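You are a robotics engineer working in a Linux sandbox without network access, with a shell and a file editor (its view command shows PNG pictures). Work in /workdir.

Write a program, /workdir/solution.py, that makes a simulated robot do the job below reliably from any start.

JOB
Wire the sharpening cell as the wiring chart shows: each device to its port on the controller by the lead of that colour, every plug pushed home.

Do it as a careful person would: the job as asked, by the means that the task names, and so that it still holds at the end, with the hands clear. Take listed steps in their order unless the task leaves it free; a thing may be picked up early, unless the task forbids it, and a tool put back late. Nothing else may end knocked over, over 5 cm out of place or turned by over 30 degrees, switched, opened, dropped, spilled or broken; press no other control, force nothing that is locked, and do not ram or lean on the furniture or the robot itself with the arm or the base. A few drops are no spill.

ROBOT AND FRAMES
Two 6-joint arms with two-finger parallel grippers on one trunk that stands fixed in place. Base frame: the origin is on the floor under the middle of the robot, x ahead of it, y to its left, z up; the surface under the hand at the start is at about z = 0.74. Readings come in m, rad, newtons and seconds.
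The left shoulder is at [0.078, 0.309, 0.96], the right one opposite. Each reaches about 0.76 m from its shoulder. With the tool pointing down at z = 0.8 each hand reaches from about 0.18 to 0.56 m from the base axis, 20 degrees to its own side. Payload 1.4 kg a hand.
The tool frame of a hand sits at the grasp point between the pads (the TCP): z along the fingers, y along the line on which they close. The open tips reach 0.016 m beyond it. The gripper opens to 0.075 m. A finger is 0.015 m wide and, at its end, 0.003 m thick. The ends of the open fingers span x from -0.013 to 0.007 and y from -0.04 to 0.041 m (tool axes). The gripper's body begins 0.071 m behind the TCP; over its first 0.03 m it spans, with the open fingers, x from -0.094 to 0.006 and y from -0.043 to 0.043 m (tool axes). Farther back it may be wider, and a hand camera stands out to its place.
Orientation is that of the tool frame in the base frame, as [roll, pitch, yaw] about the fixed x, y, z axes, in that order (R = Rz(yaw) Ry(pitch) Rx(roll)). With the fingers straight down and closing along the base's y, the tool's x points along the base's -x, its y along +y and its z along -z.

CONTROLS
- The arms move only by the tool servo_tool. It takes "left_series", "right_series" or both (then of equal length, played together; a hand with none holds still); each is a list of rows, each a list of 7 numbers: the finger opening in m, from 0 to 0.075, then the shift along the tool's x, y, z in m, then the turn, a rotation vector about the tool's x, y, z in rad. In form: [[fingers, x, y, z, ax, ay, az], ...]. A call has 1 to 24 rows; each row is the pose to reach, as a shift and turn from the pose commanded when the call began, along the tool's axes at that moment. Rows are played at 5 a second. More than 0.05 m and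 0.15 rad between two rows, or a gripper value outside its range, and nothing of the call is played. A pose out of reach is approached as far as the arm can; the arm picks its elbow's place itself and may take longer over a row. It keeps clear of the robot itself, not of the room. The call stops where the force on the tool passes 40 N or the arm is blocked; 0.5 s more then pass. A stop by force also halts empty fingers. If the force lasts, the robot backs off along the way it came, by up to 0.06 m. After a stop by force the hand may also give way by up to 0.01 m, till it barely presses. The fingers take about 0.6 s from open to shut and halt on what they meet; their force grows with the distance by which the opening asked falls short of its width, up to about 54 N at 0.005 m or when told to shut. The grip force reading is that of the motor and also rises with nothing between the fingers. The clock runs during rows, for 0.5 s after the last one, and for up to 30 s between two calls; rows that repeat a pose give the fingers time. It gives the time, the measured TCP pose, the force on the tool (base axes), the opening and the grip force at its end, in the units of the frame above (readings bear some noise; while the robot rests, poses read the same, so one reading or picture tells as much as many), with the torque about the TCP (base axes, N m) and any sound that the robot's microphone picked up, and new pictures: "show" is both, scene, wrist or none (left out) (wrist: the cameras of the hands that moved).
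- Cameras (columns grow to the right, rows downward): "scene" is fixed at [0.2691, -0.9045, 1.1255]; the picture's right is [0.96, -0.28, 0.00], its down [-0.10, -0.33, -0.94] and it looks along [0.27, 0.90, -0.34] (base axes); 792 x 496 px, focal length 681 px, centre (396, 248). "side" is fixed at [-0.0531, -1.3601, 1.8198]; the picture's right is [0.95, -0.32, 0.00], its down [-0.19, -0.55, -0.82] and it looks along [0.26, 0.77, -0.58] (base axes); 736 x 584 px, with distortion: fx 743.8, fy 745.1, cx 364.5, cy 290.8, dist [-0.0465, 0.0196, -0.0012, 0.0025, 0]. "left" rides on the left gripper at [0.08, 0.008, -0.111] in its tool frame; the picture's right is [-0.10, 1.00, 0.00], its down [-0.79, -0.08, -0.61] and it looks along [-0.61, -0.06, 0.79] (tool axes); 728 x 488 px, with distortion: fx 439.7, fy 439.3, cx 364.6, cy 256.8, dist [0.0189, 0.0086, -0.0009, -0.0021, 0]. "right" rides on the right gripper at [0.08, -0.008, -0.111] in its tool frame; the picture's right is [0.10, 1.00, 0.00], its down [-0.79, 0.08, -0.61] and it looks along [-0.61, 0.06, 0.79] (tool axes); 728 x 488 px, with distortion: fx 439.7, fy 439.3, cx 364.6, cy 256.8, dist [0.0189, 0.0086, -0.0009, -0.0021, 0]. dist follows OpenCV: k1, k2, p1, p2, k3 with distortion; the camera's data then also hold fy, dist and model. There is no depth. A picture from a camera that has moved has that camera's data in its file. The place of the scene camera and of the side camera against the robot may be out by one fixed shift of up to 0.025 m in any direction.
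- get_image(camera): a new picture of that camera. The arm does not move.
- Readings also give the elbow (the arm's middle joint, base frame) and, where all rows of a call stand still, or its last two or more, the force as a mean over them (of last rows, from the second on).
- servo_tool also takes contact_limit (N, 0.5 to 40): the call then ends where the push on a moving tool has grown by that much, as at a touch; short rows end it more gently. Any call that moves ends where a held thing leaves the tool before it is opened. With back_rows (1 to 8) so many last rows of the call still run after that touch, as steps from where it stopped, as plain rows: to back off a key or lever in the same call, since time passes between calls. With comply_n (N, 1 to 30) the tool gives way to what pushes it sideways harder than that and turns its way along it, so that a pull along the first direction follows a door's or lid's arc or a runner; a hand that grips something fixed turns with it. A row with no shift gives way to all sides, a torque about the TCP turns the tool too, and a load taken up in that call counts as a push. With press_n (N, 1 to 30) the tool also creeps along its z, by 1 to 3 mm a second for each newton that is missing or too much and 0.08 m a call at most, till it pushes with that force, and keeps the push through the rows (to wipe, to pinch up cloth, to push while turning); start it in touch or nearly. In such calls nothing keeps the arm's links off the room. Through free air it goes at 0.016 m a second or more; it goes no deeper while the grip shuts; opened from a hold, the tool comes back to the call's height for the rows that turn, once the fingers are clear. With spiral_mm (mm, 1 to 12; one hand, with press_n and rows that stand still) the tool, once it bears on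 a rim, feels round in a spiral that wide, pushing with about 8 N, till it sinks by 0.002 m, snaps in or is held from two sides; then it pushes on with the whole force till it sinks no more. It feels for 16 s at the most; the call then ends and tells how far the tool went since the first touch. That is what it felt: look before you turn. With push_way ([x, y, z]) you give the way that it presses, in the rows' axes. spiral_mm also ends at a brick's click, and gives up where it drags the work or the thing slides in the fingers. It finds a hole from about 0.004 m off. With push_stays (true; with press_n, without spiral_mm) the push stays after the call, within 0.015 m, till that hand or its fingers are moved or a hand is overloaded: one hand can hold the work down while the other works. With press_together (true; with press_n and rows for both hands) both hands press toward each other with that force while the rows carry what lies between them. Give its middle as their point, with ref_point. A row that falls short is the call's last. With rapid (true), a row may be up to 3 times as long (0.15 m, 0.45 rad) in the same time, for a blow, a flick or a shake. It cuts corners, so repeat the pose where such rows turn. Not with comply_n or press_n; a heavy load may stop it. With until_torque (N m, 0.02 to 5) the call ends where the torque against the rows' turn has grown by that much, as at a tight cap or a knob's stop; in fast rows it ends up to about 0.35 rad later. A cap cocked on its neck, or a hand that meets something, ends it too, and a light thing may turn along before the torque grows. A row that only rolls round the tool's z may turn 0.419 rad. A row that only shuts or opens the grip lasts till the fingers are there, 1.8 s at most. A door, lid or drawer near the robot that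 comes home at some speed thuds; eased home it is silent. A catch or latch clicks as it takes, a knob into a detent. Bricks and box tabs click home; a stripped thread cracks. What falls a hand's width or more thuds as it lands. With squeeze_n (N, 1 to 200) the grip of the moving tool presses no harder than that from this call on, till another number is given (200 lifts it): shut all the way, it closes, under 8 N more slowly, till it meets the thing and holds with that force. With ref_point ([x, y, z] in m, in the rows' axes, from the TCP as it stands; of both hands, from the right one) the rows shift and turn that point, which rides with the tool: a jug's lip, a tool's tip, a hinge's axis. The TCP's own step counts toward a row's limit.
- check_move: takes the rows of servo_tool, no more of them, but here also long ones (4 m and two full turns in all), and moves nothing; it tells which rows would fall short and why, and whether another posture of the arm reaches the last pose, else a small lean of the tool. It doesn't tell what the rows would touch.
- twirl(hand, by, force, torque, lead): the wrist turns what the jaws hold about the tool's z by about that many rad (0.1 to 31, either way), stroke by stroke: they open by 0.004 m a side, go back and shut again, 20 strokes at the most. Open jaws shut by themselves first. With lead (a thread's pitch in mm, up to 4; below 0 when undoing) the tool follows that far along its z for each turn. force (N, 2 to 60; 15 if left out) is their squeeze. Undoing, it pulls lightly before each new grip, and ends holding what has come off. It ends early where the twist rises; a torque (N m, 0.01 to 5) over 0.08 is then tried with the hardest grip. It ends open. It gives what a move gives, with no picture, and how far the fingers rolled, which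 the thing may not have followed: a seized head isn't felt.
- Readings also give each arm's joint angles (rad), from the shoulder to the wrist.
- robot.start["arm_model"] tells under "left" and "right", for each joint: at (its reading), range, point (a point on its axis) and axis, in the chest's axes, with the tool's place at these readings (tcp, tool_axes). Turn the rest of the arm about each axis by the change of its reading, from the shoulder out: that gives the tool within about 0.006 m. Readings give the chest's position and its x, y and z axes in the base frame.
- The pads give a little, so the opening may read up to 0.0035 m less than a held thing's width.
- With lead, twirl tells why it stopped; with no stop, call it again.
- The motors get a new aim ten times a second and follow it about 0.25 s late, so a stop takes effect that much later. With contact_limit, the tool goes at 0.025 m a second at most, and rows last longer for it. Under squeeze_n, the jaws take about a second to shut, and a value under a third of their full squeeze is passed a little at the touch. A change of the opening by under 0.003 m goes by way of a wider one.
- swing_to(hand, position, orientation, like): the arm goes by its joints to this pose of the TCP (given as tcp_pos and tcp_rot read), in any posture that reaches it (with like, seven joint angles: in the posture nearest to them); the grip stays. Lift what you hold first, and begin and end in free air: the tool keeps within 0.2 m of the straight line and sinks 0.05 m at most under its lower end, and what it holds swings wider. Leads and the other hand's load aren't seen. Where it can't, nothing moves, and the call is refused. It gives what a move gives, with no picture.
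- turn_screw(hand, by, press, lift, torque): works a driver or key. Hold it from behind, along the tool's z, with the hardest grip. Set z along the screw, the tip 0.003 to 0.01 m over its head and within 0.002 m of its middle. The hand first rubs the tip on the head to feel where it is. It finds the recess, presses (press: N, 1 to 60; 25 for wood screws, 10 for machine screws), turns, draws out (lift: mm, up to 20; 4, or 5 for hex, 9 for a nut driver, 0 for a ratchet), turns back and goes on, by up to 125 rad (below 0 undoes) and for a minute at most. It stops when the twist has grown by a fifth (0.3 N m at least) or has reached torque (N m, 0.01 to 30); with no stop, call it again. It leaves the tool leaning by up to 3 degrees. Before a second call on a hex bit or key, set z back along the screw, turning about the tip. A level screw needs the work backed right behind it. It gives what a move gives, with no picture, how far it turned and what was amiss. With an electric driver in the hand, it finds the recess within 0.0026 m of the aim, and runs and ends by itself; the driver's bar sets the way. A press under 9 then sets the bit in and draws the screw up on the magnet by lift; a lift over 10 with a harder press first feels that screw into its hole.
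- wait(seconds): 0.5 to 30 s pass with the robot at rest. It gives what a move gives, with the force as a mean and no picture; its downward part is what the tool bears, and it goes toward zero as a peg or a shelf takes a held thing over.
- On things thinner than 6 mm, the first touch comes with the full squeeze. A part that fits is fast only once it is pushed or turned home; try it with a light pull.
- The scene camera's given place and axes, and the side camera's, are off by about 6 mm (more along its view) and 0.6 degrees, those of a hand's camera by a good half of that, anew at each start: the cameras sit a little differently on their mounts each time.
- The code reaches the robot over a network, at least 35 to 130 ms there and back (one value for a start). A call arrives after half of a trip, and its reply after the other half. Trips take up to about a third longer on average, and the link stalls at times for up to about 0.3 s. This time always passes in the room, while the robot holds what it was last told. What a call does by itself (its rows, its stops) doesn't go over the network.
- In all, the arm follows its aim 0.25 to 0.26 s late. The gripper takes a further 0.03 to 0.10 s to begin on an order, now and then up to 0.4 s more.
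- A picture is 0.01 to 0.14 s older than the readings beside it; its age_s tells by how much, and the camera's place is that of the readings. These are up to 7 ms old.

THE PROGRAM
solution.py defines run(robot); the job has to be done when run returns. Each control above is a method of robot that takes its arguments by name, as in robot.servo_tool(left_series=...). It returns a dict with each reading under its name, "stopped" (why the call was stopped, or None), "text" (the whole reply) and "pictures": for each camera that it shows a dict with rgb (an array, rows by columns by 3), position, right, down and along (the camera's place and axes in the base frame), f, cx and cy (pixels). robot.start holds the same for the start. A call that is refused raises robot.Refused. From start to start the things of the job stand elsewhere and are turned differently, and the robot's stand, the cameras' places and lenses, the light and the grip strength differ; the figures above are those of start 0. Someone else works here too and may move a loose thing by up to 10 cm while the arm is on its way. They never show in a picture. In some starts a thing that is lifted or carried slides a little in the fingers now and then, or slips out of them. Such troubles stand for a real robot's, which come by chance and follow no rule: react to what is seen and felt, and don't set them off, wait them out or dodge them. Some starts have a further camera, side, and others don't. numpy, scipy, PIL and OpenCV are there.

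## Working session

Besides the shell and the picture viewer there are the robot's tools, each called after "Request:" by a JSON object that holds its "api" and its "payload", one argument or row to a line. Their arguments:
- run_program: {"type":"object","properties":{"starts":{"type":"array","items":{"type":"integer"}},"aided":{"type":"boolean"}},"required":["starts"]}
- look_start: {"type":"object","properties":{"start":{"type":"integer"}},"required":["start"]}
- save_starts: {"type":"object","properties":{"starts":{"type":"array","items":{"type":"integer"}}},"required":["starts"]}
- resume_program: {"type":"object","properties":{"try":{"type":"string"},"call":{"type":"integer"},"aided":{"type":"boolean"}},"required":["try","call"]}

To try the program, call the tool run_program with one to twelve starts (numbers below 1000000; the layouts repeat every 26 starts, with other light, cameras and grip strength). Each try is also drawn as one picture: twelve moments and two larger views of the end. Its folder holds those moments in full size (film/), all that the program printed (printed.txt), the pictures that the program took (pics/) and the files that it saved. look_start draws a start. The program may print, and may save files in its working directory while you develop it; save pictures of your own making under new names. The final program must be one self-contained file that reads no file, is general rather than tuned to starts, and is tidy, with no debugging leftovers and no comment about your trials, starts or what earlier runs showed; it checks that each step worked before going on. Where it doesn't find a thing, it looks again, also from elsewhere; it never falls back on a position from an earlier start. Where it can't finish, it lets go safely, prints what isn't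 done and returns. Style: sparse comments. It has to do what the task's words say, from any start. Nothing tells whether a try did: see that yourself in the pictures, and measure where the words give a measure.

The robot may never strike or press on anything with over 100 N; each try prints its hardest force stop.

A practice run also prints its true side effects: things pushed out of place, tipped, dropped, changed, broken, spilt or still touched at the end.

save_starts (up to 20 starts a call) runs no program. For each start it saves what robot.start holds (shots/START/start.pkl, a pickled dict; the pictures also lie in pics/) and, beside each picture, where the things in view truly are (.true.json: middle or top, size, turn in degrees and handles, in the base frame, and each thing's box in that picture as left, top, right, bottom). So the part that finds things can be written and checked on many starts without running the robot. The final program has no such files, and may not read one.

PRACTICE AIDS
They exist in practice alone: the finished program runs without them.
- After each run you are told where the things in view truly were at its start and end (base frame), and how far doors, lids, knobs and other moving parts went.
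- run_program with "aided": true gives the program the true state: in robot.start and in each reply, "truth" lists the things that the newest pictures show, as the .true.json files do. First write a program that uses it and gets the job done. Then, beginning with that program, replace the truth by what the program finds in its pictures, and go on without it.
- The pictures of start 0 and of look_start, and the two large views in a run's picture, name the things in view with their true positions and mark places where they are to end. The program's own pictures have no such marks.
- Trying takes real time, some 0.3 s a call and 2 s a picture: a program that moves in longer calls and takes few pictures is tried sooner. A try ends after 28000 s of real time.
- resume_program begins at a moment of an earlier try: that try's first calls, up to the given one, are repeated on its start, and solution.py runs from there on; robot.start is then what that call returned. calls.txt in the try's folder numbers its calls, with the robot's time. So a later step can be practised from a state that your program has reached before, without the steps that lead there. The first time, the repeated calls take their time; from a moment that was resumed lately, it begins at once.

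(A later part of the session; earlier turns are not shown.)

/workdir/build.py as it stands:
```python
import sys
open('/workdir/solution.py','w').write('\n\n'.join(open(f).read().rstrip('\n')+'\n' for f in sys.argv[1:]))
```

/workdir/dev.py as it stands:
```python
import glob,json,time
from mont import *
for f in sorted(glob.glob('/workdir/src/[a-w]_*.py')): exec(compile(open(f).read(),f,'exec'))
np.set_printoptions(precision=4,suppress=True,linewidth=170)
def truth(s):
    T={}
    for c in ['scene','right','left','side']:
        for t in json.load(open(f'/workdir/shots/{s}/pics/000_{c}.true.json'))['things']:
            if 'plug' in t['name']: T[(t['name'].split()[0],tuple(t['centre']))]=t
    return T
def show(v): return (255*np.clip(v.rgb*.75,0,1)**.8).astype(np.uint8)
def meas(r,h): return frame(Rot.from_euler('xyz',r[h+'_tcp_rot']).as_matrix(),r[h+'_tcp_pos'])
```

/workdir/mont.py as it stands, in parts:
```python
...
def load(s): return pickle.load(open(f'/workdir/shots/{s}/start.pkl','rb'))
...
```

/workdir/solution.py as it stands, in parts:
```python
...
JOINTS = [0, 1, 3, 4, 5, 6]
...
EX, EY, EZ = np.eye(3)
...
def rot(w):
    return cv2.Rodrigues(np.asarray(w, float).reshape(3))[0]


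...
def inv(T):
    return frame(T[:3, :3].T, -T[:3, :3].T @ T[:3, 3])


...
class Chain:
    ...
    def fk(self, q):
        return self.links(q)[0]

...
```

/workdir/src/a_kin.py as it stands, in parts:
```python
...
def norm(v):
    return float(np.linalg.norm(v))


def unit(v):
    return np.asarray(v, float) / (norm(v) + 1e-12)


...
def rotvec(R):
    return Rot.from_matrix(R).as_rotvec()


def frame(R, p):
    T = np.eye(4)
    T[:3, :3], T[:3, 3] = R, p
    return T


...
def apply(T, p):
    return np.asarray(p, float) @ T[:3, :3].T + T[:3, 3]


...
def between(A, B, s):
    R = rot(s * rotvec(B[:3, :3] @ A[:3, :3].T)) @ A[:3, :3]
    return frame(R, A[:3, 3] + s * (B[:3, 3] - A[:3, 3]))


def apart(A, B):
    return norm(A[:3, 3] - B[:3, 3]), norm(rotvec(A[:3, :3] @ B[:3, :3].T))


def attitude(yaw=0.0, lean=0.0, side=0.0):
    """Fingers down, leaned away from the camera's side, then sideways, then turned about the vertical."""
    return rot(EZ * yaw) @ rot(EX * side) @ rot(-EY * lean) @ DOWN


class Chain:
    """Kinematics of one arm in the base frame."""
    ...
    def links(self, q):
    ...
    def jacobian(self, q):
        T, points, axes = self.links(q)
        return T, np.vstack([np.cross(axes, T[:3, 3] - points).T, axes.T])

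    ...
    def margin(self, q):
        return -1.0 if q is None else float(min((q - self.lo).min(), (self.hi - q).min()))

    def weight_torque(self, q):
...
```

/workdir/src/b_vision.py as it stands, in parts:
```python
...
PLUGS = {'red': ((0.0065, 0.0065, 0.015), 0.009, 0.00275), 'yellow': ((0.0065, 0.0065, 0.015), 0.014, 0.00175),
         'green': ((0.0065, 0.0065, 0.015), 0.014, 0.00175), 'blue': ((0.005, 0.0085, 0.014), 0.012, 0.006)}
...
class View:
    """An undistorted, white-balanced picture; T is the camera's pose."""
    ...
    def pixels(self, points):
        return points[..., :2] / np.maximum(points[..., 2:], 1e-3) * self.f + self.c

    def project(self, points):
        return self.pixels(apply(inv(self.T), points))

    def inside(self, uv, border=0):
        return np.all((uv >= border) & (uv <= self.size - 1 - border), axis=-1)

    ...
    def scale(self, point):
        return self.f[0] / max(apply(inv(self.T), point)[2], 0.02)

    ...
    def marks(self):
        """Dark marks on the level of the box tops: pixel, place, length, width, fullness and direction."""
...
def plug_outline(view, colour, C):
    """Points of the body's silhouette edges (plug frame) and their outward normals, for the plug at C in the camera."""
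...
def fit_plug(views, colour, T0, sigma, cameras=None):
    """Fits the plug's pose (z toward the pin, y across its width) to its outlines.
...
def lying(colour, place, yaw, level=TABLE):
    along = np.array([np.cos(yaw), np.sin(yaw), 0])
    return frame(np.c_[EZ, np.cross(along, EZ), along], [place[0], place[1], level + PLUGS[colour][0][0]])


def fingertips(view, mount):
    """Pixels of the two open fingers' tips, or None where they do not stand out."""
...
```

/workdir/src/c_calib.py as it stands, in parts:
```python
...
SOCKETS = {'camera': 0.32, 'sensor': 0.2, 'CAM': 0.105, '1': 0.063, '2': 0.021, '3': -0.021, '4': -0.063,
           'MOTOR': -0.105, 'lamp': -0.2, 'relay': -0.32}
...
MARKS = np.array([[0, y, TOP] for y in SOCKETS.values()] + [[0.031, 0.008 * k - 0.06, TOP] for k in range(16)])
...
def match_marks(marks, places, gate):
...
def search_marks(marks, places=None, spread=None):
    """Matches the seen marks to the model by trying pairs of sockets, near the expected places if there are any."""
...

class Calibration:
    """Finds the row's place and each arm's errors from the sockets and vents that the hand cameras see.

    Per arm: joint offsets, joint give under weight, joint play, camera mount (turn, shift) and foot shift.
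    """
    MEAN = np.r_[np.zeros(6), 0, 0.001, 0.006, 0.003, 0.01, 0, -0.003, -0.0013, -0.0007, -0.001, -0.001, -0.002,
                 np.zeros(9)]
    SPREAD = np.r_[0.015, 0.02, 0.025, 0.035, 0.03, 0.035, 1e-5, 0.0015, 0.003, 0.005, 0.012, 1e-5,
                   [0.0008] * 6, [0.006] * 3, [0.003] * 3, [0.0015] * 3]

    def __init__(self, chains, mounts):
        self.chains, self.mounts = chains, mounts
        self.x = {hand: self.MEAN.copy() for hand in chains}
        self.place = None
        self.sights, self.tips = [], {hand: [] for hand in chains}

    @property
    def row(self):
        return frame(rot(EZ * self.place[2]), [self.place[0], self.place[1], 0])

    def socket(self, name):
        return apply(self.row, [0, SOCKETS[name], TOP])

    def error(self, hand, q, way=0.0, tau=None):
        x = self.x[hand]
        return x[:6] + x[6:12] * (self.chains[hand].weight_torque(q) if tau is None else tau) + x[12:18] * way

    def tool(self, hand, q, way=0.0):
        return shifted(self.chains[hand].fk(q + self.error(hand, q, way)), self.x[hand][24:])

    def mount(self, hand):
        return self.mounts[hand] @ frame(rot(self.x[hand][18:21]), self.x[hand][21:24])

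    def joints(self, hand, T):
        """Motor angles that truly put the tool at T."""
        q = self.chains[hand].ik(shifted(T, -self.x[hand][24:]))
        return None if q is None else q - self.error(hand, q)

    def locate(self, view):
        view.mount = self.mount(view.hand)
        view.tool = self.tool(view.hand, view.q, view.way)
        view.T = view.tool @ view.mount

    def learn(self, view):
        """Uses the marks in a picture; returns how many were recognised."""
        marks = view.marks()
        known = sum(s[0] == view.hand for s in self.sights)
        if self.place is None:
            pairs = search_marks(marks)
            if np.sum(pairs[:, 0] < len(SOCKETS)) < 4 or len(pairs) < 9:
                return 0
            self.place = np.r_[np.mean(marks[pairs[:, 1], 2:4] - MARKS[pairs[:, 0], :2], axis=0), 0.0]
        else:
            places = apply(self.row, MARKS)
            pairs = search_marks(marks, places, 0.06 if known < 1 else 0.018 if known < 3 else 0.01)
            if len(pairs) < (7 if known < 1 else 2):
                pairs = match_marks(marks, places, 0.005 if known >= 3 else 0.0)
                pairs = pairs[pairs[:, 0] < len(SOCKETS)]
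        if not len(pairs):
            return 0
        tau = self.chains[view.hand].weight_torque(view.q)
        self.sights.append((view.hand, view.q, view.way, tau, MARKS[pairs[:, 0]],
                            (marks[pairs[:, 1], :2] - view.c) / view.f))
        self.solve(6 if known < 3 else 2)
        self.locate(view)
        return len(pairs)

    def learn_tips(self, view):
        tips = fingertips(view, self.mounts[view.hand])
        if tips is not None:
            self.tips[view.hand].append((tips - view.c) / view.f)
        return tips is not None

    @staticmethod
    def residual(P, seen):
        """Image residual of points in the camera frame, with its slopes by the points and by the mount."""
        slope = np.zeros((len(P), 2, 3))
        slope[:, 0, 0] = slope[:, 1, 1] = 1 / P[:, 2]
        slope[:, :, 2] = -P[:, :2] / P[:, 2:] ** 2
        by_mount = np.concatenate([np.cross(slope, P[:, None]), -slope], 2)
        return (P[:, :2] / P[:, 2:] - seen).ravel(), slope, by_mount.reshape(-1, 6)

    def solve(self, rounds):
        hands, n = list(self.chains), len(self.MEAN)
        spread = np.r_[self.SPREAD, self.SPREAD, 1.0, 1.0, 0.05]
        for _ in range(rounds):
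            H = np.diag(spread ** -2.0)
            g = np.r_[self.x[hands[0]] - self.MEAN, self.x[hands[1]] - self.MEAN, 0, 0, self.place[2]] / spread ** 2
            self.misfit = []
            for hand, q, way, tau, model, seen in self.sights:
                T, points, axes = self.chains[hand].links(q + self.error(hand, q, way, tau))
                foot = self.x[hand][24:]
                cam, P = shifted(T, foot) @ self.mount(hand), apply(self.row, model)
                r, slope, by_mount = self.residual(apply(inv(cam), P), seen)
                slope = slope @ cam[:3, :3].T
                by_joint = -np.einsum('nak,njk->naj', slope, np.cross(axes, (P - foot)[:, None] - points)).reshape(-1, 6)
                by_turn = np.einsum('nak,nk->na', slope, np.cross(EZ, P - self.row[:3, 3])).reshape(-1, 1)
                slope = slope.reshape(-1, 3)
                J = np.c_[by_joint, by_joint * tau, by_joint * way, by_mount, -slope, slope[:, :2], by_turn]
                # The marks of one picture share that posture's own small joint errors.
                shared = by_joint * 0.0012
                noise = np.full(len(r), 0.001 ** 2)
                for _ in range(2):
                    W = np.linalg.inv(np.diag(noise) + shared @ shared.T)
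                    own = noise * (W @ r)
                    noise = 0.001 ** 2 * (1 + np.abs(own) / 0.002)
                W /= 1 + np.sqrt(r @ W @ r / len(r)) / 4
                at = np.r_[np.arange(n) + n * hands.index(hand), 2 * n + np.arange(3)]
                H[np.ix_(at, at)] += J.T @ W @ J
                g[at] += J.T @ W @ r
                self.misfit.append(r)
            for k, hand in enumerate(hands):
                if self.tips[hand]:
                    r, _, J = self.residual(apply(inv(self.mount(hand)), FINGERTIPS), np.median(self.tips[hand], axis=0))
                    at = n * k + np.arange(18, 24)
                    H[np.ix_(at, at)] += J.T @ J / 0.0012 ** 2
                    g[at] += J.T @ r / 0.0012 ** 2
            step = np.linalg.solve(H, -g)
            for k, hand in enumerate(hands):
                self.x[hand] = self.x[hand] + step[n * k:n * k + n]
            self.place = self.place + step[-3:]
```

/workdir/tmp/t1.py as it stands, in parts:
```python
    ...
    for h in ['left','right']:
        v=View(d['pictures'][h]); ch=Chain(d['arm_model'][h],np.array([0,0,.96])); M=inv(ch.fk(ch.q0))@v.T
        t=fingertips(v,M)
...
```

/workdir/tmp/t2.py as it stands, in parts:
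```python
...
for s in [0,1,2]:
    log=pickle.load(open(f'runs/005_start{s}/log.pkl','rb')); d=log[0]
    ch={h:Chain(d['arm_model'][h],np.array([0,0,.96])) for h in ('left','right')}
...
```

```bash
cd /workdir; sed -i 's/^FINGERTIPS = .*/FINGERTIPS = np.array([[0.006, -0.039, 0.0152], [0.006, 0.039, 0.0152]])/' src/b_vision.py
sed -i 's/spread = np.r_\[self.SPREAD, self.SPREAD, 1.0, 1.0, 0.05\]/spread = np.r_[self.SPREAD, self.SPREAD, 1.0, 1.0, 0.002]/' src/c_calib.py
cat > tmp/t3.py <<'E'
from dev import *
ROW={0:(.3,-.08),1:(.4,-.03),2:(.4,.02)}
OUT={}
for s in [0,1,2]:
    log=pickle.load(open(f'runs/005_start{s}/log.pkl','rb')); d=log[0]
    ch={h:Chain(d['arm_model'][h],np.array([0,0,.96])) for h in ('left','right')}
    cal=Calibration(ch,{h:inv(ch[h].fk(ch[h].q0))@View(d['pictures'][h]).T for h in ch})
    def mk(r,h):
        v=View(r['pictures'][h]); v.hand=h; v.q=ch[h].ik(meas(r,h)); v.way=np.tanh((r['qc']-v.q)/.005) if 'qc' in r else np.zeros(6); cal.locate(v); return v
    V=[]
    for h in ('right','left'): cal.learn(mk(d,h))
    for r in log[1:]:
        if r.get('pictures'): v=mk(r,r['hand']); cal.learn(v); V.append(v)
    print(s,cal.place,np.median([np.std(r)*440 for r in cal.misfit]))
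    for v in V:
        cal.locate(v); mk_=v.marks(); pr=match_marks(mk_,apply(cal.row,MARKS),.003)
        P=list(MARKS[pr[:,0]]+[*ROW[s],0]); U=list(mk_[pr[:,1],:2]); K=[-1]*len(P); A=[np.zeros(3)]*len(P)
        for (c,ce),t in truth(s).items():
            a=np.radians(t['yaw']-90); T0=lying(c,ce,a); T0[:3,3]+=T0[:3,2]*-.003
            if v.inside(v.project(T0[:3,3]),30) and apply(inv(v.T),ce)[2]>.1 and v.scale(ce)>900:
                T,g,b=fit_plug([v],c,T0,[.01,.01,1e-4,1e-3,1e-3,.05])
                if g>.75: P.append(np.r_[ce[:2],T0[2,3]]); U.append(v.project(T[:3,3])); K.append(list(PLUGS).index(c)); A.append(T0[:3,2])
        if P: OUT.setdefault((s,v.hand),[]).append(dict(q=v.q,way=v.way,P=np.array(P),U=(np.array(U)-v.c)/v.f,K=np.array(K),A=np.array(A),mount=cal.mounts[v.hand],model=d['arm_model'][v.hand]))
pickle.dump(OUT,open('tmp/obs.pkl','wb'))
E
python3 tmp/t3.py
cat > tmp/t4.py <<'E'
from dev import *
OUT=pickle.load(open('tmp/obs.pkl','rb'))
def twist(w,p): return np.r_[w,-np.cross(w,p)]
def basis(ch,o,mode):
    T,p,a=ch.links(o['q']); cam=T@o['mount']; tau=ch.weight_torque(o['q']); B=[];S=[];N=[]
    def add(t,s,n): B.append(t);S.append(s);N.append(n)
    for j in range(6): add(twist(a[j],p[j]),.03,'dq')
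    for k in range(3): add(twist(cam[:3,k],cam[:3,3]),.006,'mr')
    for k in range(3): add(np.r_[0,0,0,cam[:3,k]],.003,'mt')
    if 'f' in mode:
        for j in range(1,5): add(twist(a[j],p[j])*tau[j],.02,'fl')
        add(twist(a[5],p[5])*(T[2,1]),.02,'fl')
    if 'b' in mode:
        for j in range(6): add(twist(a[j],p[j])*o['way'][j],.003,'bl')
    if 'g' in mode:
        for j in range(1,5): add(twist(a[j],p[j])*np.tanh(tau[j]/.05),.01,'gb')
    if 's' in mode:
        for j in range(6): add(twist(a[j],p[j])*(o['q'][j]-ch.square[j]-[0,.3,0,-.4,0,0][j]),.02,'sc')
    if 't' in mode:
        for k in range(2): add(twist(np.eye(3)[k],p[0]),.01,'tilt')
        for k in range(3): add(np.r_[0,0,0,np.eye(3)[k]],.003,'foot')
    if 'l' in mode:
        add(np.r_[0,0,0,unit(p[2]-p[1])],.003,'len'); add(np.r_[0,0,0,unit(p[3]-p[2])],.003,'len'); add(np.r_[0,0,0,a[1]],.003,'len')
    if 'x' in mode:
        add(twist(np.cross(a[1],EZ),p[1]),.01,'tw'); add(twist(unit(p[2]-p[1]),p[1]),.01,'tw'); add(twist(unit(p[3]-p[2]),p[2]),.01,'tw'); add(twist(np.cross(a[3],a[4]),p[3]),.01,'tw'); add(twist(np.cross(a[4],a[5]),p[5]),.01,'tw')
    return cam,np.array(B),np.array(S),np.array(N)
for mode in ['','f','fb','fbg','fbs','fbt','fbl','fbx','fbgstlx']:
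    res=[]
    for key,L in OUT.items():
        ch=Chain(L[0]['model'],np.array([0,0,.96])); BB=[basis(ch,o,mode) for o in L]; S=np.r_[BB[0][2],[.005]*4]; x=np.zeros(len(S)); N=np.r_[BB[0][3],['ax']*4]
        for it in range(6):
            JJ=[];RR=[];KK=[]
            for o,(cam,B,_,_) in zip(L,BB):
                t=x[:-4]@B; R=rot(t[:3]); c=frame(R@cam[:3,:3],cam[:3,3]+t[3:]+np.cross(t[:3],cam[:3,3]))
                P=o['P']+o['A']*x[-4:][o['K']][:,None]
                r,sl,_=Calibration.residual(apply(inv(c),P),o['U']); sl=sl@c[:3,:3].T
                J=-np.einsum('nak,njk->naj',sl,B[None,:,3:]+np.cross(B[None,:,:3],P[:,None])).reshape(len(r),-1)
                Ja=(np.einsum('nak,nk->na',sl,o['A'])[:,:,None]*(o['K'][:,None]==np.arange(4))[:,None]).reshape(len(r),4)
                JJ.append(np.c_[J,Ja]*440);RR.append(r*440);KK.append(np.repeat(o['K'],2))
            J=np.vstack(JJ);r=np.concatenate(RR);K=np.concatenate(KK); w=1/np.sqrt(1+(r/(1.5 if it>1 else 30))**2)*np.where(K<0,.3,1)
            x+=np.linalg.solve(J.T@(J*w[:,None])+np.diag(S**-2.),-J.T@(w*r)-x/S**2)
        res.append((1.48*np.median(np.abs(r[K<0])),1.48*np.median(np.abs(r[K>=0]))))
        if mode in('fb','fbgstlx'): print('  ',key,' '.join(f"{n}{(x[N==n]*1e3).round(0).astype(int)}" for n in dict.fromkeys(N)))
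    print(mode,np.array(res).T.round(2).tolist(),np.mean(res,0))
E
python3 tmp/t4.py
```

```text
0 [ 0.2982 -0.0791  0.0056] 0.8101245612798257
1 [ 0.4067 -0.0326 -0.0074] 0.9071123873093799
2 [0.3992 0.0191 0.0003] 0.8595429009516453
 [[2.25, 1.31, 2.47, 1.85, 1.62, 1.72], [2.53, 1.5, 2.68, 2.03, 2.03, 2.13]] [1.8706 2.1504]
f [[1.92, 1.33, 1.89, 1.35, 1.48, 1.38], [2.26, 1.0, 2.12, 1.89, 1.62, 1.37]] [1.5585 1.7105]
   (0, 'left') dq[  0  16 -30  38  20 -36] mr[-3 -3 -2] mt[ 3  2 -2] fl[ 0  4 19 45  8] bl[-4 -2 -2 -3 -2 -3] ax[3 2 2 8]
   (0, 'right') dq[  8 -10  -3  -6   0  21] mr[-7 -6 -5] mt[ 1 -3 -5] fl[  1   4  -2  38 -13] bl[-3  0 -1 -1 -1  0] ax[5 3 2 9]
   (1, 'left') dq[ 30 -84  21 -97  17 -50] mr[-31  10  14] mt[ -6 -11   4] fl[  4  13 -17  67  20] bl[-3 -1 -1  1  0  3] ax[5 0 0 0]
   (1, 'right') dq[ 12  10 -43  47  28 -43] mr[-1 -5 -8] mt[ 2  1 -7] fl[ 0  7  8 12 -5] bl[-4 -1  0 -1  0 -1] ax[ 2 -1 -2  5]
   (2, 'left') dq[  1 -31 -38  -9  -7 -10] mr[-10  -4  -4] mt[ 2 -4  4] fl[ 2 15 -7 51 12] bl[-3 -1 -1 -2 -1 -1] ax[3 1 0 5]
   (2, 'right') dq[-10  -5 -44  18 -18  31] mr[-16  -5  -3] mt[ 0  2 -3] fl[  2  12  -7 -14 -16] bl[-3 -1  0 -1  0 -1] ax[3 2 2 4]
fb [[1.46, 1.34, 1.47, 1.16, 1.11, 1.07], [1.47, 0.83, 2.11, 1.78, 1.51, 1.27]] [1.2686 1.4956]
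fbg [[1.53, 1.31, 1.4, 1.18, 1.03, 1.07], [1.31, 0.79, 1.87, 1.7, 1.45, 1.28]] [1.2539 1.4002]
fbs [[0.88, 1.21, 1.14, 0.96, 1.12, 0.98], [0.99, 0.82, 1.54, 1.6, 1.37, 1.11]] [1.0503 1.2395]
fbt [[1.04, 1.05, 0.93, 1.02, 0.87, 0.88], [0.68, 0.99, 1.33, 1.45, 0.98, 0.92]] [0.9659 1.0589]
fbl [[1.46, 1.2, 1.34, 1.19, 1.08, 1.0], [1.4, 0.75, 2.04, 1.79, 1.51, 1.14]] [1.2115 1.4375]
fbx [[1.43, 1.21, 1.24, 1.22, 1.14, 1.05], [1.28, 0.84, 1.86, 1.9, 1.51, 1.12]] [1.2144 1.4177]
   (0, 'left') dq[ 12   9  13  23  16 -28] mr[1 0 1] mt[ 1  2 -1] fl[ 0  2 12  1  9] bl[-3 -2 -1 -2 -1 -1] gb[1 1 2 4] sc[-2 -2 -7  0 -5 -2] tilt[ -4 -21] foot[ 7 -3 -2] len[-1 -3  2] tw[-1  0  3 -8  7] ax[2 2 1 8]
   (0, 'right') dq[  5  10  -2 -19   1  14] mr[-1 -2 -1] mt[-1 -2 -2] fl[0 0 3 1 5] bl[-3 -1 -1 -1 -1 -1] gb[1 0 2 2] sc[-8 -4 -6 -7 -5 -3] tilt[-4 -8] foot[-9  0  1] len[1 0 2] tw[ 1 -2 -1  2 -6] ax[4 3 2 8]
   (1, 'left') dq[ 10 -46  -9 -58  33 -67] mr[-9  0  4] mt[-1 -3  5] fl[ 2  5  3 -2 13] bl[-3  0 -1 -1  0  1] gb[-5 -1  1  9] sc[15 21 16  8 10 -6] tilt[ 4 -7] foot[-13  -7  -5] len[-5 -5 -4] tw[ -7   6   4 -10   9] ax[ 2 -2 -3  2]
   (1, 'right') dq[ 21  10  -8  42  19 -37] mr[-2 -5 -7] mt[ 2 -1 -4] fl[ 0  2 27  2  6] bl[-3 -1  0 -1 -1  0] gb[ 1 -1  2  3] sc[-9  8  2 10 -9 -5] tilt[ -3 -20] foot[-1  3  0] len[-1  2 -2] tw[-6 -3 -2 -3  2] ax[ 2 -2 -3  4]
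   (2, 'left') dq[ -4 -16  -3   5  -8 -12] mr[ 0 -4 -3] mt[1 1 4] fl[ 2  2  2  0 13] bl[-3 -1 -1 -1 -1 -1] gb[-2  0  3  6] sc[ 6 14 17  7  4  0] tilt[  4 -19] foot[-1  0 -3] len[-5 -2 -1] tw[-3 -2  2 -3  9] ax[ 2 -2 -2  4]
   (2, 'right') dq[  3  -6   4  16 -26  31] mr[-9 -3  0] mt[-1  2  1] fl[ 2  2  2  0 -2] bl[-3 -2 -1 -1 -1 -1] gb[-1  0  3  2] sc[-4 -4  0 -5 -3 -3] tilt[ -5 -16] foot[-1 -2  0] len[ 1  0 -2] tw[-2 -4 -5 -8  5] ax[ 2  0 -1  5]
fbgstlx [[0.74, 0.96, 0.84, 0.97, 0.85, 0.75], [0.54, 0.72, 0.92, 1.36, 0.81, 0.83]] [0.8496 0.8632]
```

```bash
cd /workdir; python3 - <<'E'
s=open('src/c_calib.py').read()
a=s.index("class Calibration:")
s=s[:a]+'''class Calibration:
    """Finds the row's place and each arm's errors from the sockets and vents that the hand cameras see.

    Per arm: five terms for each joint (offset, give under weight, play by motion, play by weight, scale),
    then the turn and shift of the camera's mount, and the shift and tilt of the arm's foot.
    """
    MEAN = np.r_[np.zeros(6), 0, 0.001, 0.002, 0.005, 0.002, 0, -0.003, -0.001, -0.001, -0.001, -0.001, -0.001,
                 0, 0, 0, 0.002, 0.003, 0, np.zeros(15), 0, -0.01]
    SPREAD = np.r_[0.015, 0.02, 0.02, 0.035, 0.03, 0.035, 1e-5, 0.001, 0.002, 0.006, 0.006, 1e-5, [0.0006] * 6,
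                   1e-5, 1e-5, 1e-5, 0.002, 0.002, 1e-5, [0.005] * 6, [0.006] * 3, [0.003] * 3, [0.003] * 3,
                   0.005, 0.008]

    def __init__(self, chains, mounts):
        self.chains, self.mounts = chains, mounts
        self.x = {hand: self.MEAN.copy() for hand in chains}
        self.place = None
        self.sights, self.tips = [], {hand: [] for hand in chains}

    @property
    def row(self):
        return frame(np.eye(3), [*self.place, 0])

    def socket(self, name):
        return apply(self.row, [0, SOCKETS[name], TOP])

    def terms(self, hand, q, way=0.0):
        chain = self.chains[hand]
        tau = chain.weight_torque(q)
        return np.array([np.ones(6), tau, way * np.ones(6), np.tanh(tau / 0.05), q - chain.square])

    def error(self, hand, terms):
        return (self.x[hand][:30].reshape(5, 6) * terms).sum(0)

    def foot(self, hand):
        x, p = self.x[hand], self.chains[hand].point[0]
        R = rot([x[39], x[40], 0])
        return frame(R, p - R @ p + x[36:39])

    def tool(self, hand, q, way=0.0):
        return self.foot(hand) @ self.chains[hand].fk(q + self.error(hand, self.terms(hand, q, way)))

    def mount(self, hand):
        return self.mounts[hand] @ frame(rot(self.x[hand][30:33]), self.x[hand][33:36])

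    def joints(self, hand, T):
        """Motor angles that truly put the tool at T."""
        true = self.chains[hand].ik(inv(self.foot(hand)) @ T)
        if true is None:
            return None
        q = true - self.x[hand][:6]
        return true - self.error(hand, self.terms(hand, q))

    def locate(self, view):
        view.mount = self.mount(view.hand)
        view.tool = self.tool(view.hand, view.q, view.way)
        view.T = view.tool @ view.mount

    def learn(self, view):
        """Uses the marks in a picture; returns how many were recognised."""
        marks = view.marks()
        known = sum(s[0] == view.hand for s in self.sights)
        if self.place is None:
            pairs = search_marks(marks)
            if np.sum(pairs[:, 0] < len(SOCKETS)) < 4 or len(pairs) < 9:
                return 0
            self.place = np.mean(marks[pairs[:, 1], 2:4] - MARKS[pairs[:, 0], :2], axis=0)
        else:
            places = apply(self.row, MARKS)
            pairs = search_marks(marks, places, 0.06 if known < 1 else 0.018 if known < 3 else 0.01)
            if len(pairs) < (7 if known < 1 else 2):
                pairs = match_marks(marks, places, 0.005 if known >= 3 else 0.0)
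                pairs = pairs[pairs[:, 0] < len(SOCKETS)]
        if not len(pairs):
            return 0
        self.sights.append((view.hand, view.q, self.terms(view.hand, view.q, view.way), MARKS[pairs[:, 0]],
                            (marks[pairs[:, 1], :2] - view.c) / view.f))
        self.solve(6 if known < 3 else 2)
        self.locate(view)
        return len(pairs)

    def learn_tips(self, view):
        """Uses the open fingers' tips to place the camera on the hand."""
        mount = self.mounts[view.hand]
        tips = fingertips(view, mount)
        if tips is None:
            return False
        tips = (tips - view.c) / view.f
        rays = np.c_[tips, np.ones(2)] @ mount[:3, :3].T
        depths = np.linalg.lstsq(np.c_[-rays[0], rays[1]], FINGERTIPS[1] - FINGERTIPS[0], rcond=None)[0]
        off = mount[:3, 3] + rays * depths[:, None] - FINGERTIPS
        if norm(off[1] - off[0]) > 0.001 or norm(off[0]) > 0.013:
            return False
        self.tips[view.hand].append(tips)
        return True

    @staticmethod
    def residual(P, seen):
        """Image residual of points in the camera frame, with its slopes by the points and by the mount."""
        slope = np.zeros((len(P), 2, 3))
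        slope[:, 0, 0] = slope[:, 1, 1] = 1 / P[:, 2]
        slope[:, :, 2] = -P[:, :2] / P[:, 2:] ** 2
        by_mount = np.concatenate([np.cross(slope, P[:, None]), -slope], 2)
        return (P[:, :2] / P[:, 2:] - seen).ravel(), slope, by_mount.reshape(-1, 6)

    def solve(self, rounds):
        hands, n = list(self.chains), len(self.MEAN)
        spread = np.r_[self.SPREAD, self.SPREAD, 1.0, 1.0]
        for _ in range(rounds):
            H = np.diag(spread ** -2.0)
            g = np.r_[self.x[hands[0]] - self.MEAN, self.x[hands[1]] - self.MEAN, 0, 0] / spread ** 2
            self.misfit = []
            poses = {hand: (self.foot(hand), self.mount(hand)) for hand in hands}
            for hand, q, terms, model, seen in self.sights:
                foot, mount = poses[hand]
                T, points, axes = self.chains[hand].links(q + self.error(hand, terms))
                points, axes = apply(foot, points[[0, 1, 2, 3, 4, 5, 0, 0]]), np.r_[axes @ foot[:3, :3].T, [EX, EY]]
                cam, P = foot @ T @ mount, apply(self.row, model)
                r, slope, by_mount = self.residual(apply(inv(cam), P), seen)
                slope = slope @ cam[:3, :3].T
                by_axis = -np.einsum('nak,njk->naj', slope, np.cross(axes, P[:, None] - points)).reshape(-1, 8)
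                slope = slope.reshape(-1, 3)
                J = np.c_[np.tile(by_axis[:, :6], 5) * terms.ravel(), by_mount, -slope, by_axis[:, 6:], slope[:, :2]]
                # The marks of one picture share that posture's own small joint errors.
                shared = by_axis[:, :6] * 0.0012
                noise = np.full(len(r), 0.001 ** 2)
                for _ in range(2):
                    W = np.linalg.inv(np.diag(noise) + shared @ shared.T)
                    noise = 0.001 ** 2 * (1 + np.abs(noise * (W @ r)) / 0.002)
                W /= 1 + np.sqrt(r @ W @ r / len(r)) / 4
                at = np.r_[np.arange(n) + n * hands.index(hand), 2 * n, 2 * n + 1]
                H[np.ix_(at, at)] += J.T @ W @ J
                g[at] += J.T @ W @ r
                self.misfit.append(r)
            for k, hand in enumerate(hands):
                if self.tips[hand]:
                    r, _, J = self.residual(apply(inv(poses[hand][1]), FINGERTIPS), np.median(self.tips[hand], axis=0))
                    at = n * k + np.arange(30, 36)
                    H[np.ix_(at, at)] += J.T @ J / 0.0012 ** 2
                    g[at] += J.T @ r / 0.0012 ** 2
            step = np.linalg.solve(H, -g)
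            for k, hand in enumerate(hands):
                self.x[hand] = self.x[hand] + step[n * k:n * k + n]
            self.place = self.place + step[-2:]
'''
open('src/c_calib.py','w').write(s)
E
cat > src/d_arm.py <<'E'
OPEN = 0.075
FRICTION = np.array([0.0055, 0.018, 0.015, 0.0095, 0.012, 0.011])


class Setback(Exception):
    """A step did not work out; the job may try again."""


class Arm:
    """One arm, driven through its joints' friction. Poses are true ones, by the calibration."""

    def __init__(self, robot, hand, chain, cal):
        self.robot, self.hand, self.chain, self.cal = robot, hand, chain, cal
        self.side = 1 if hand == 'left' else -1
        self.q, self.way = chain.q0.copy(), np.zeros(6)
        self.aim, self.aim_q = chain.fk(chain.q0), chain.q0.copy()
        self.slack = np.array([-FRICTION, FRICTION])
        self.opening = OPEN
        self.read(robot.start)

    def read(self, reply):
        hand = self.hand
        q = np.array(reply[hand + '_joint angles'])[JOINTS]
        T, J = self.chain.jacobian(q)
        R = Rot.from_euler('xyz', reply[hand + '_tcp_rot']).as_matrix()
        trust = np.array([1 / 0.00015] * 3 + [1 / 0.001] * 3)
        e = np.r_[reply[hand + '_tcp_pos'] - T[:3, 3], rotvec(R @ T[:3, :3].T)] * trust
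        J = J * trust[:, None]
        q = q + np.linalg.solve(J.T @ J + np.eye(6) / 0.0008 ** 2, J.T @ e)
        self.way = np.where(np.abs(q - self.q) > 0.003, np.clip((self.aim_q - q) / 0.005, -1, 1), self.way)
        self.q, self.reply = q, reply
        self.gap, self.force = reply[hand + '_finger_gap'], np.array(reply[hand + '_wrist_force'])

    @property
    def T(self):
        return self.cal.tool(self.hand, self.q, self.way)

    def joints(self, T, margin=0.03):
        q = self.cal.joints(self.hand, T)
        return q if self.chain.margin(q) > margin else None

    def play(self, aims, **options):
        """Plays joint aims as rows; returns why the robot stopped, or None."""
        for first in range(0, len(aims), 16):
            poses = [self.chain.fk(q) for q in aims[first:first + 16]]
            rows = [[self.opening, *D[:3, 3], *rotvec(D[:3, :3])] for D in (inv(self.aim) @ T for T in poses)]
            reply = self.robot.servo_tool(**{self.hand + '_series': [[float(v) for v in row] for row in rows]},
                                          **options)
            self.aim, self.aim_q = poses[-1], aims[first + len(poses) - 1]
            self.read(reply)
            if reply['stopped']:
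                if 'commanded pose is now the measured' in reply['text']:
                    self.aim, self.aim_q = self.chain.fk(self.q), self.q.copy()
                return reply['stopped']
        return None

    def steps(self, start, end, pace):
        """Joint values from start to end, so close that no row passes the pace (m) or the turning limit."""
        count = 1
        while True:
            qs = [start + (end - start) * k / count for k in range(count + 1)]
            poses = [self.chain.fk(q) for q in qs]
            worst = max(max(d / pace, a / min(0.13, 6 * pace)) for d, a in map(apart, poses, poses[1:]))
            if worst <= 1:
                return qs[1:]
            count = max(count + 1, int(np.ceil(count * worst)))

    def follow(self, path, pace=0.03, **options):
        """Goes through motor angles, leading each joint by its friction."""
        aims, last, aim = [], self.q, self.aim_q
        for goal in path:
            for q in self.steps(last, goal, pace):
                way = np.sign(q - last) * (np.abs(goal - last) > 0.001)
                ahead = q + np.where(way > 0, self.slack[1], np.where(way < 0, self.slack[0], self.slack.mean(0)))
                aims += self.steps(aim, np.clip(ahead, self.chain.lo + 0.002, self.chain.hi - 0.002), 0.045)
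                last, aim = q, aims[-1]
        before = self.q
        stopped = self.play(aims + [aim], **options)
        if not stopped:
            lag = aim - self.q
            for side, sign in enumerate((-1, 1)):
                moved = (way == sign) & (sign * (self.q - before) > 0.002) & (np.abs(lag) < 2.2 * FRICTION)
                self.slack[side] = np.where(moved, 0.6 * self.slack[side] + 0.4 * lag, self.slack[side])
                self.slack[side] = 0.9 * self.slack[side] + 0.1 * sign * FRICTION
        return stopped

    def line(self, goal, start=None):
        """Motor angles along the straight way to a pose, or None."""
        start = self.T if start is None else start
        d, a = apart(start, goal)
        count = int(np.ceil(max(d / 0.025, a / 0.2, 1)))
        path = [self.joints(between(start, goal, k / count), 0.0) for k in range(1, count + 1)]
        return None if any(q is None for q in path) else path

    def move(self, goal, pace=0.03, within=None, **options):
        path = self.line(goal)
        if path is None:
            raise Setback('the %s arm cannot reach a pose' % self.hand)
        stopped = self.follow(path, pace, **options)
        if within and not stopped:
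            stopped = self.settle(goal, within)
        return stopped

    def settle(self, goal, within, point=(0, 0, 0.01), tries=5):
        """Nudges the joints until a point of the tool is where the goal pose has it."""
        for _ in range(tries):
            T = self.T
            miss = apply(goal, point) - apply(T, point)
            twist = rotvec(goal[:3, :3] @ T[:3, :3].T)
            if norm(miss) < within and norm(twist) < 1.5 * DEG:
                break
            _, p, a = self.chain.links(self.q)
            J = np.vstack([np.cross(a, apply(T, point) - p).T, 0.03 * a.T])
            e = np.r_[miss, 0.03 * twist]
            cost = np.array([1, 1.5, 1.2, 0.6, 0.6, 0.3]) * 0.03
            free = np.ones(6, bool)
            for _ in range(3):
                step = np.linalg.solve((J * free).T @ (J * free) + np.diag(cost ** 2) * 0.1, (J * free).T @ e)
                free &= np.abs(step) > 0.0012
            step *= free
            lag = self.aim_q - self.q
            edge = np.where(step > 0, self.slack[1], self.slack[0])
            taut = (lag * step > 0) & (np.abs(lag) > 0.6 * np.abs(edge))
            aim = self.q + step + np.where(free, np.where(taut, 0.3 * edge + 0.7 * lag, edge), 0.7 * lag)
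            stopped = self.play(self.steps(self.aim_q, aim, 0.045) + [aim])
            if stopped:
                return stopped
        return None

    def grip(self, opening, rows=2, **options):
        self.opening = opening
        return self.play([self.aim_q] * rows, **options)

    def look(self):
        view = View(self.robot.get_image(camera=self.hand)['pictures'][self.hand])
        view.hand, view.q, view.way = self.hand, self.q.copy(), self.way.copy()
        self.cal.locate(view)
        return view
E
cat > src/x_dev.py <<'E'
import pickle
np.set_printoptions(precision=4,suppress=True,linewidth=170)
def show(v): return (255*np.clip(v.rgb*.75,0,1)**.8).astype(np.uint8)
def setup(robot):
    st=robot.start; chest=np.array([0,0,.96])
    ch={h:Chain(st['arm_model'][h],chest) for h in ('left','right')}
    cal=Calibration(ch,{h:inv(ch[h].fk(ch[h].q0))@View(st['pictures'][h]).T for h in ch})
    return cal,{h:Arm(robot,h,ch[h],cal) for h in ch}
def rep(arm,T,tag=''):
    print(tag,arm.hand,'miss',((arm.T[:3,3]-T[:3,3])*1e3).round(1),np.degrees(rotvec(arm.T[:3,:3]@T[:3,:3].T)).round(1),'gap',arm.gap,'F',arm.force,arm.reply['stopped'])
def survey(robot,cal,arms):
    for a in arms.values(): a.move(frame(attitude(),[.28,a.side*.40,1.0]))
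    for a in arms.values():
        v=a.look(); print('tips',cal.learn_tips(v))
    for a in (arms['right'],arms['left']):
        s=a.side
        a.move(frame(attitude(),[.30,s*.08,.98])); v=a.look(); print(cal.learn(v),cal.learn_tips(v),cal.place)
        for y,x,z,yaw,lean,side in [(0.0,.02,.90,-25,25,0),(-.04,-.03,.93,-30,10,-20),(.05,.0,.87,10,15,15),(.14,0,.95,-60,0,0),(.28,0,.95,0,10,0)]:
            T=frame(attitude(s*yaw*DEG,lean*DEG,s*side*DEG),[cal.place[0]+x,cal.place[1]+s*y,z])
            if a.joints(T) is None: print('skip'); continue
            a.move(T); v=a.look(); print(cal.learn(v),cal.learn_tips(v),cal.place,np.std(cal.misfit[-1])*440); rep(a,T)
        a.move(frame(attitude(),[.28,s*.40,1.0]))
    for h in arms: x=cal.x[h]; print(h,np.degrees(x[:6]).round(1),np.degrees(x[30:33]).round(2),(x[33:]*1e3).round(1))
def state_save(name,cal,arms,**kw):
    pickle.dump(dict(x=cal.x,place=cal.place,sights=cal.sights,tips=cal.tips,mounts=cal.mounts,arms={h:{k:v for k,v in a.__dict__.items() if k not in('robot','chain','cal','reply')} for h,a in arms.items()},**kw),open(name,'wb'))
def draw_plug(im,v,colour,C,col=(255,0,255)):
    half,pin,_=PLUGS[colour]
    p,n=plug_outline(v,colour,C); P=apply(C,p); uv=v.pixels(P)+n*(BEVEL*v.f[0]/P[:,2])[:,None]
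    for u in np.vstack([uv,v.pixels(apply(C,[[0,0,half[2]+pin]]))]):
        if v.inside(u,1): im[int(round(u[1])),int(round(u[0]))]=col
    return im
def crop(im,u,r=90,k=2):
    return cv2.resize(cv2.getRectSubPix(im,(2*r,2*r),(float(round(u[0]))+.5,float(round(u[1]))+.5)),None,fx=k,fy=k,interpolation=cv2.INTER_NEAREST)
def put(n,im): cv2.imwrite(n+'.png',im[...,::-1])
E
cat > src/y_exp1.py <<'E'
def run(robot):
    cal,arms=setup(robot); survey(robot,cal,arms)
    A,B=arms['right'],arms['left']
    colour='green'; P=lying(colour,(.457,-.206),(-86-90)*DEG); P[:3,3]-=.003*P[:3,2]
    def grasp(P,h):
        z=-EZ; x=unit(P[:3,2]*[1,1,0]); R=np.c_[x,np.cross(z,x),z]
        return frame(R,np.r_[P[:2,3]-x[:2]*.007,TABLE+.016+h])
    A.opening=.035
    A.move(grasp(P,.2)); 
    for h in (.04,.012):
        A.move(grasp(P,h),within=.0015); rep(A,grasp(P,h)); v=A.look()
        P,g,b=fit_plug([v],colour,P,[.01,.01,.003,.02,.02,.3]); print('plug',P[:3,3],P[:3,2],g,b)
        put(f'pick{h}',crop(draw_plug(show(v),v,colour,inv(v.T)@P),v.project(P[:3,3])))
    T=grasp(P,0.001); A.move(T,.006,within=.001); rep(A,T); A.look()
    T=grasp(P,-0.004); print(A.move(T,.002)); rep(A,T,'touch'); print(A.T[2,3]-.016)
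    A.grip(0.0,4,squeeze_n=30); rep(A,T,'grip'); print(A.reply['text'])
    H=inv(A.T)@P
    def inhand(H,tag):
        v=A.look(); H,g,b=fit_plug([v],colour,H,[.004,.001,.004,.01,.3,.01],[v.mount])
        print(tag,'in hand',H[:3,3]*1e3,'phi',np.degrees(np.arctan2(H[0,2],H[2,2])),H[1,2],g,b,'gap',A.gap)
        put(tag,crop(draw_plug(show(v),v,colour,inv(v.mount)@H),v.pixels(apply(inv(v.mount),H[:3,3])),130)); return H
    H=inhand(H,'gripped')
    A.move(grasp(P,.16)); H=inhand(H,'lifted')
    TA=frame(attitude(0,0,40*DEG),[.42,-.05,.90]); print(A.move(TA,within=.002)); rep(A,TA); H=inhand(H,'presented')
    robot.get_image(camera='scene')
    B.opening=0.0
    zb=-TA[:3,1]; xb=TA[:3,0]; RB=np.c_[xb,np.cross(zb,xb),zb]
    TB=frame(RB,apply(TA,[-.02,.05,.03])); print(B.move(frame(RB,TB[:3,3]+[0,.08,.08]))); print(B.move(TB,within=.002)); rep(B,TB); put('side',show(B.look()))
    state_save('state.pkl',cal,arms,H=H,TA=TA,RB=RB)
E
python3 build.py src/[a-d]_*.py src/x_dev.py src/y_exp1.py
```

```text
(no output)
```

Request:
{"api": "run_program", "payload": {
  "starts": [0]
}}

```text
start 0: the program crashed; ended at 49 s after 30 calls; force stops 0; side effects: none; picture: runs/006_start0/film.png
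truly, at the start (base frame, m): blue lead middle [0.611, 0.245, 0.742]; blue plug middle [0.493, 0.282, 0.745], turned -73.0 degrees; blue plug middle [0.534, 0.148, 0.745], turned -73.0 degrees; yellow lead middle [0.556, 0.051, 0.743]; yellow plug middle [0.448, 0.116, 0.746], turned -87.0 degrees; yellow plug middle [0.455, -0.023, 0.746], turned -87.0 degrees; green lead middle [0.557, -0.129, 0.743]; green plug middle [0.448, -0.066, 0.746], turned -86.0 degrees; green plug middle [0.457, -0.206, 0.746], turned -86.0 degrees; red lead middle [0.613, -0.397, 0.743]; red plug middle [0.544, -0.294, 0.746], turned -112.0 degrees; red plug middle [0.492, -0.424, 0.746], turned -112.0 degrees; door lever middle [0.039, 0.572, 1.021], turned to -0.0 degrees (shut 0.0, open 40.0)
truly, at the end (base frame, m): blue lead middle [0.611, 0.245, 0.742]; blue plug middle [0.493, 0.282, 0.745], turned -73.0 degrees; blue plug middle [0.534, 0.148, 0.745], turned -73.0 degrees; yellow lead middle [0.556, 0.051, 0.743]; yellow plug middle [0.448, 0.116, 0.746], turned -87.0 degrees; yellow plug middle [0.455, -0.023, 0.746], turned -87.0 degrees; green lead middle [0.557, -0.129, 0.743]; green plug middle [0.448, -0.066, 0.746], turned -86.0 degrees; green plug middle [0.457, -0.206, 0.746], turned -86.0 degrees; red lead middle [0.613, -0.397, 0.743]; red plug middle [0.544, -0.294, 0.746], turned -112.0 degrees; red plug middle [0.492, -0.424, 0.746], turned -112.0 degrees; door lever middle [0.039, 0.572, 1.021], turned to -0.0 degrees (shut 0.0, open 40.0)
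truly, parts that move: door lever turns from 0 (shut) to 40 (open) degrees: -0 at the start, -0 to -0 on the way, -0 at the end
tips False
tips False
24 True [ 0.282  -0.0867]
3 False [ 0.2854 -0.0774] 0.4368586233664233
 right miss [-0.6  8.3  3.1] [ 1.  -0.4 -0.5] gap 0.0751 F [2.8 2.2 0.5] None
21 True [ 0.2987 -0.0815] 0.9250056741021426
 right miss [ 8.4 -3.2 -1.2] [-0.1 -2.2  0.2] gap 0.0751 F [-3.4 -1.1 -2.2] None
22 True [ 0.3001 -0.0848] 1.2119420972714698
 right miss [-0.9 -2.3  0.6] [0.  0.9 0.4] gap 0.0751 F [-2.3 -2.6  0.2] None
21 True [ 0.3051 -0.083 ] 0.7647064091719766
 right miss [ 3.6  1.  -0.3] [ 0.1 -0.7  0.2] gap 0.0751 F [-0.4  0.6 -2.1] None
5 False [ 0.3077 -0.0805] 1.0666138505893716
 right miss [2.4 0.3 0. ] [0.3 0.3 0.1] gap 0.0751 F [-0.4  1.6 -0.9] None
22 True [ 0.3019 -0.0803]
8 False [ 0.3005 -0.0809] 0.905803092625894
 left miss [-2.  -2.1  6.3] [-0.9 -0.4 -0. ] gap 0.0752 F [-1.9  3.4 -0.3] None
22 True [ 0.297  -0.0804] 0.6666891584442487
 left miss [-3.3 -0.7  4.5] [ 0.5  0.6 -0.1] gap 0.0752 F [-2.8  3.6 -1.4] None
22 True [ 0.2977 -0.0805] 1.2263039889555367
 left miss [-0.8  1.2 -0.1] [-0.2  0.3 -0.4] gap 0.0752 F [-3.5  4.1 -2. ] None
21 True [ 0.2972 -0.0804] 0.6344147502476682
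 left miss [-1.2 -0.3 -2. ] [ 0.3  0.5 -0.1] gap 0.0752 F [ 1.4 -1.2  0.3] None
5 False [ 0.2963 -0.0802] 0.20009709679161766
 left miss [-1.5 -0.5 -1.5] [ 0.2  0.2 -0.1] gap 0.0752 F [ 1.5 -2.   1.6] None
left [ 0.5  0.9 -0.4  2.6  0.9 -1.6] [ 0.14  0.23 -0.17] [-0.   2.6 -2.   9.5 -0.4  3.  -5.6 17.5]
right [-0.2  0.5 -0.7 -0.5 -0.1  0.4] [-0.17 -0.07 -0.04] [-1.3 -2.5 -2.2 -9.5  0.4  3.9  0.  -3.1]
Traceback (most recent call last):
  File "solution.py", line 724, in run
    A.move(grasp(P,.2));
    ~~~~~~^^^^^^^^^^^^^
  File "solution.py", line 637, in move
    raise Setback('the %s arm cannot reach a pose' % self.hand)
<run_path>.Setback: the right arm cannot reach a pose
```

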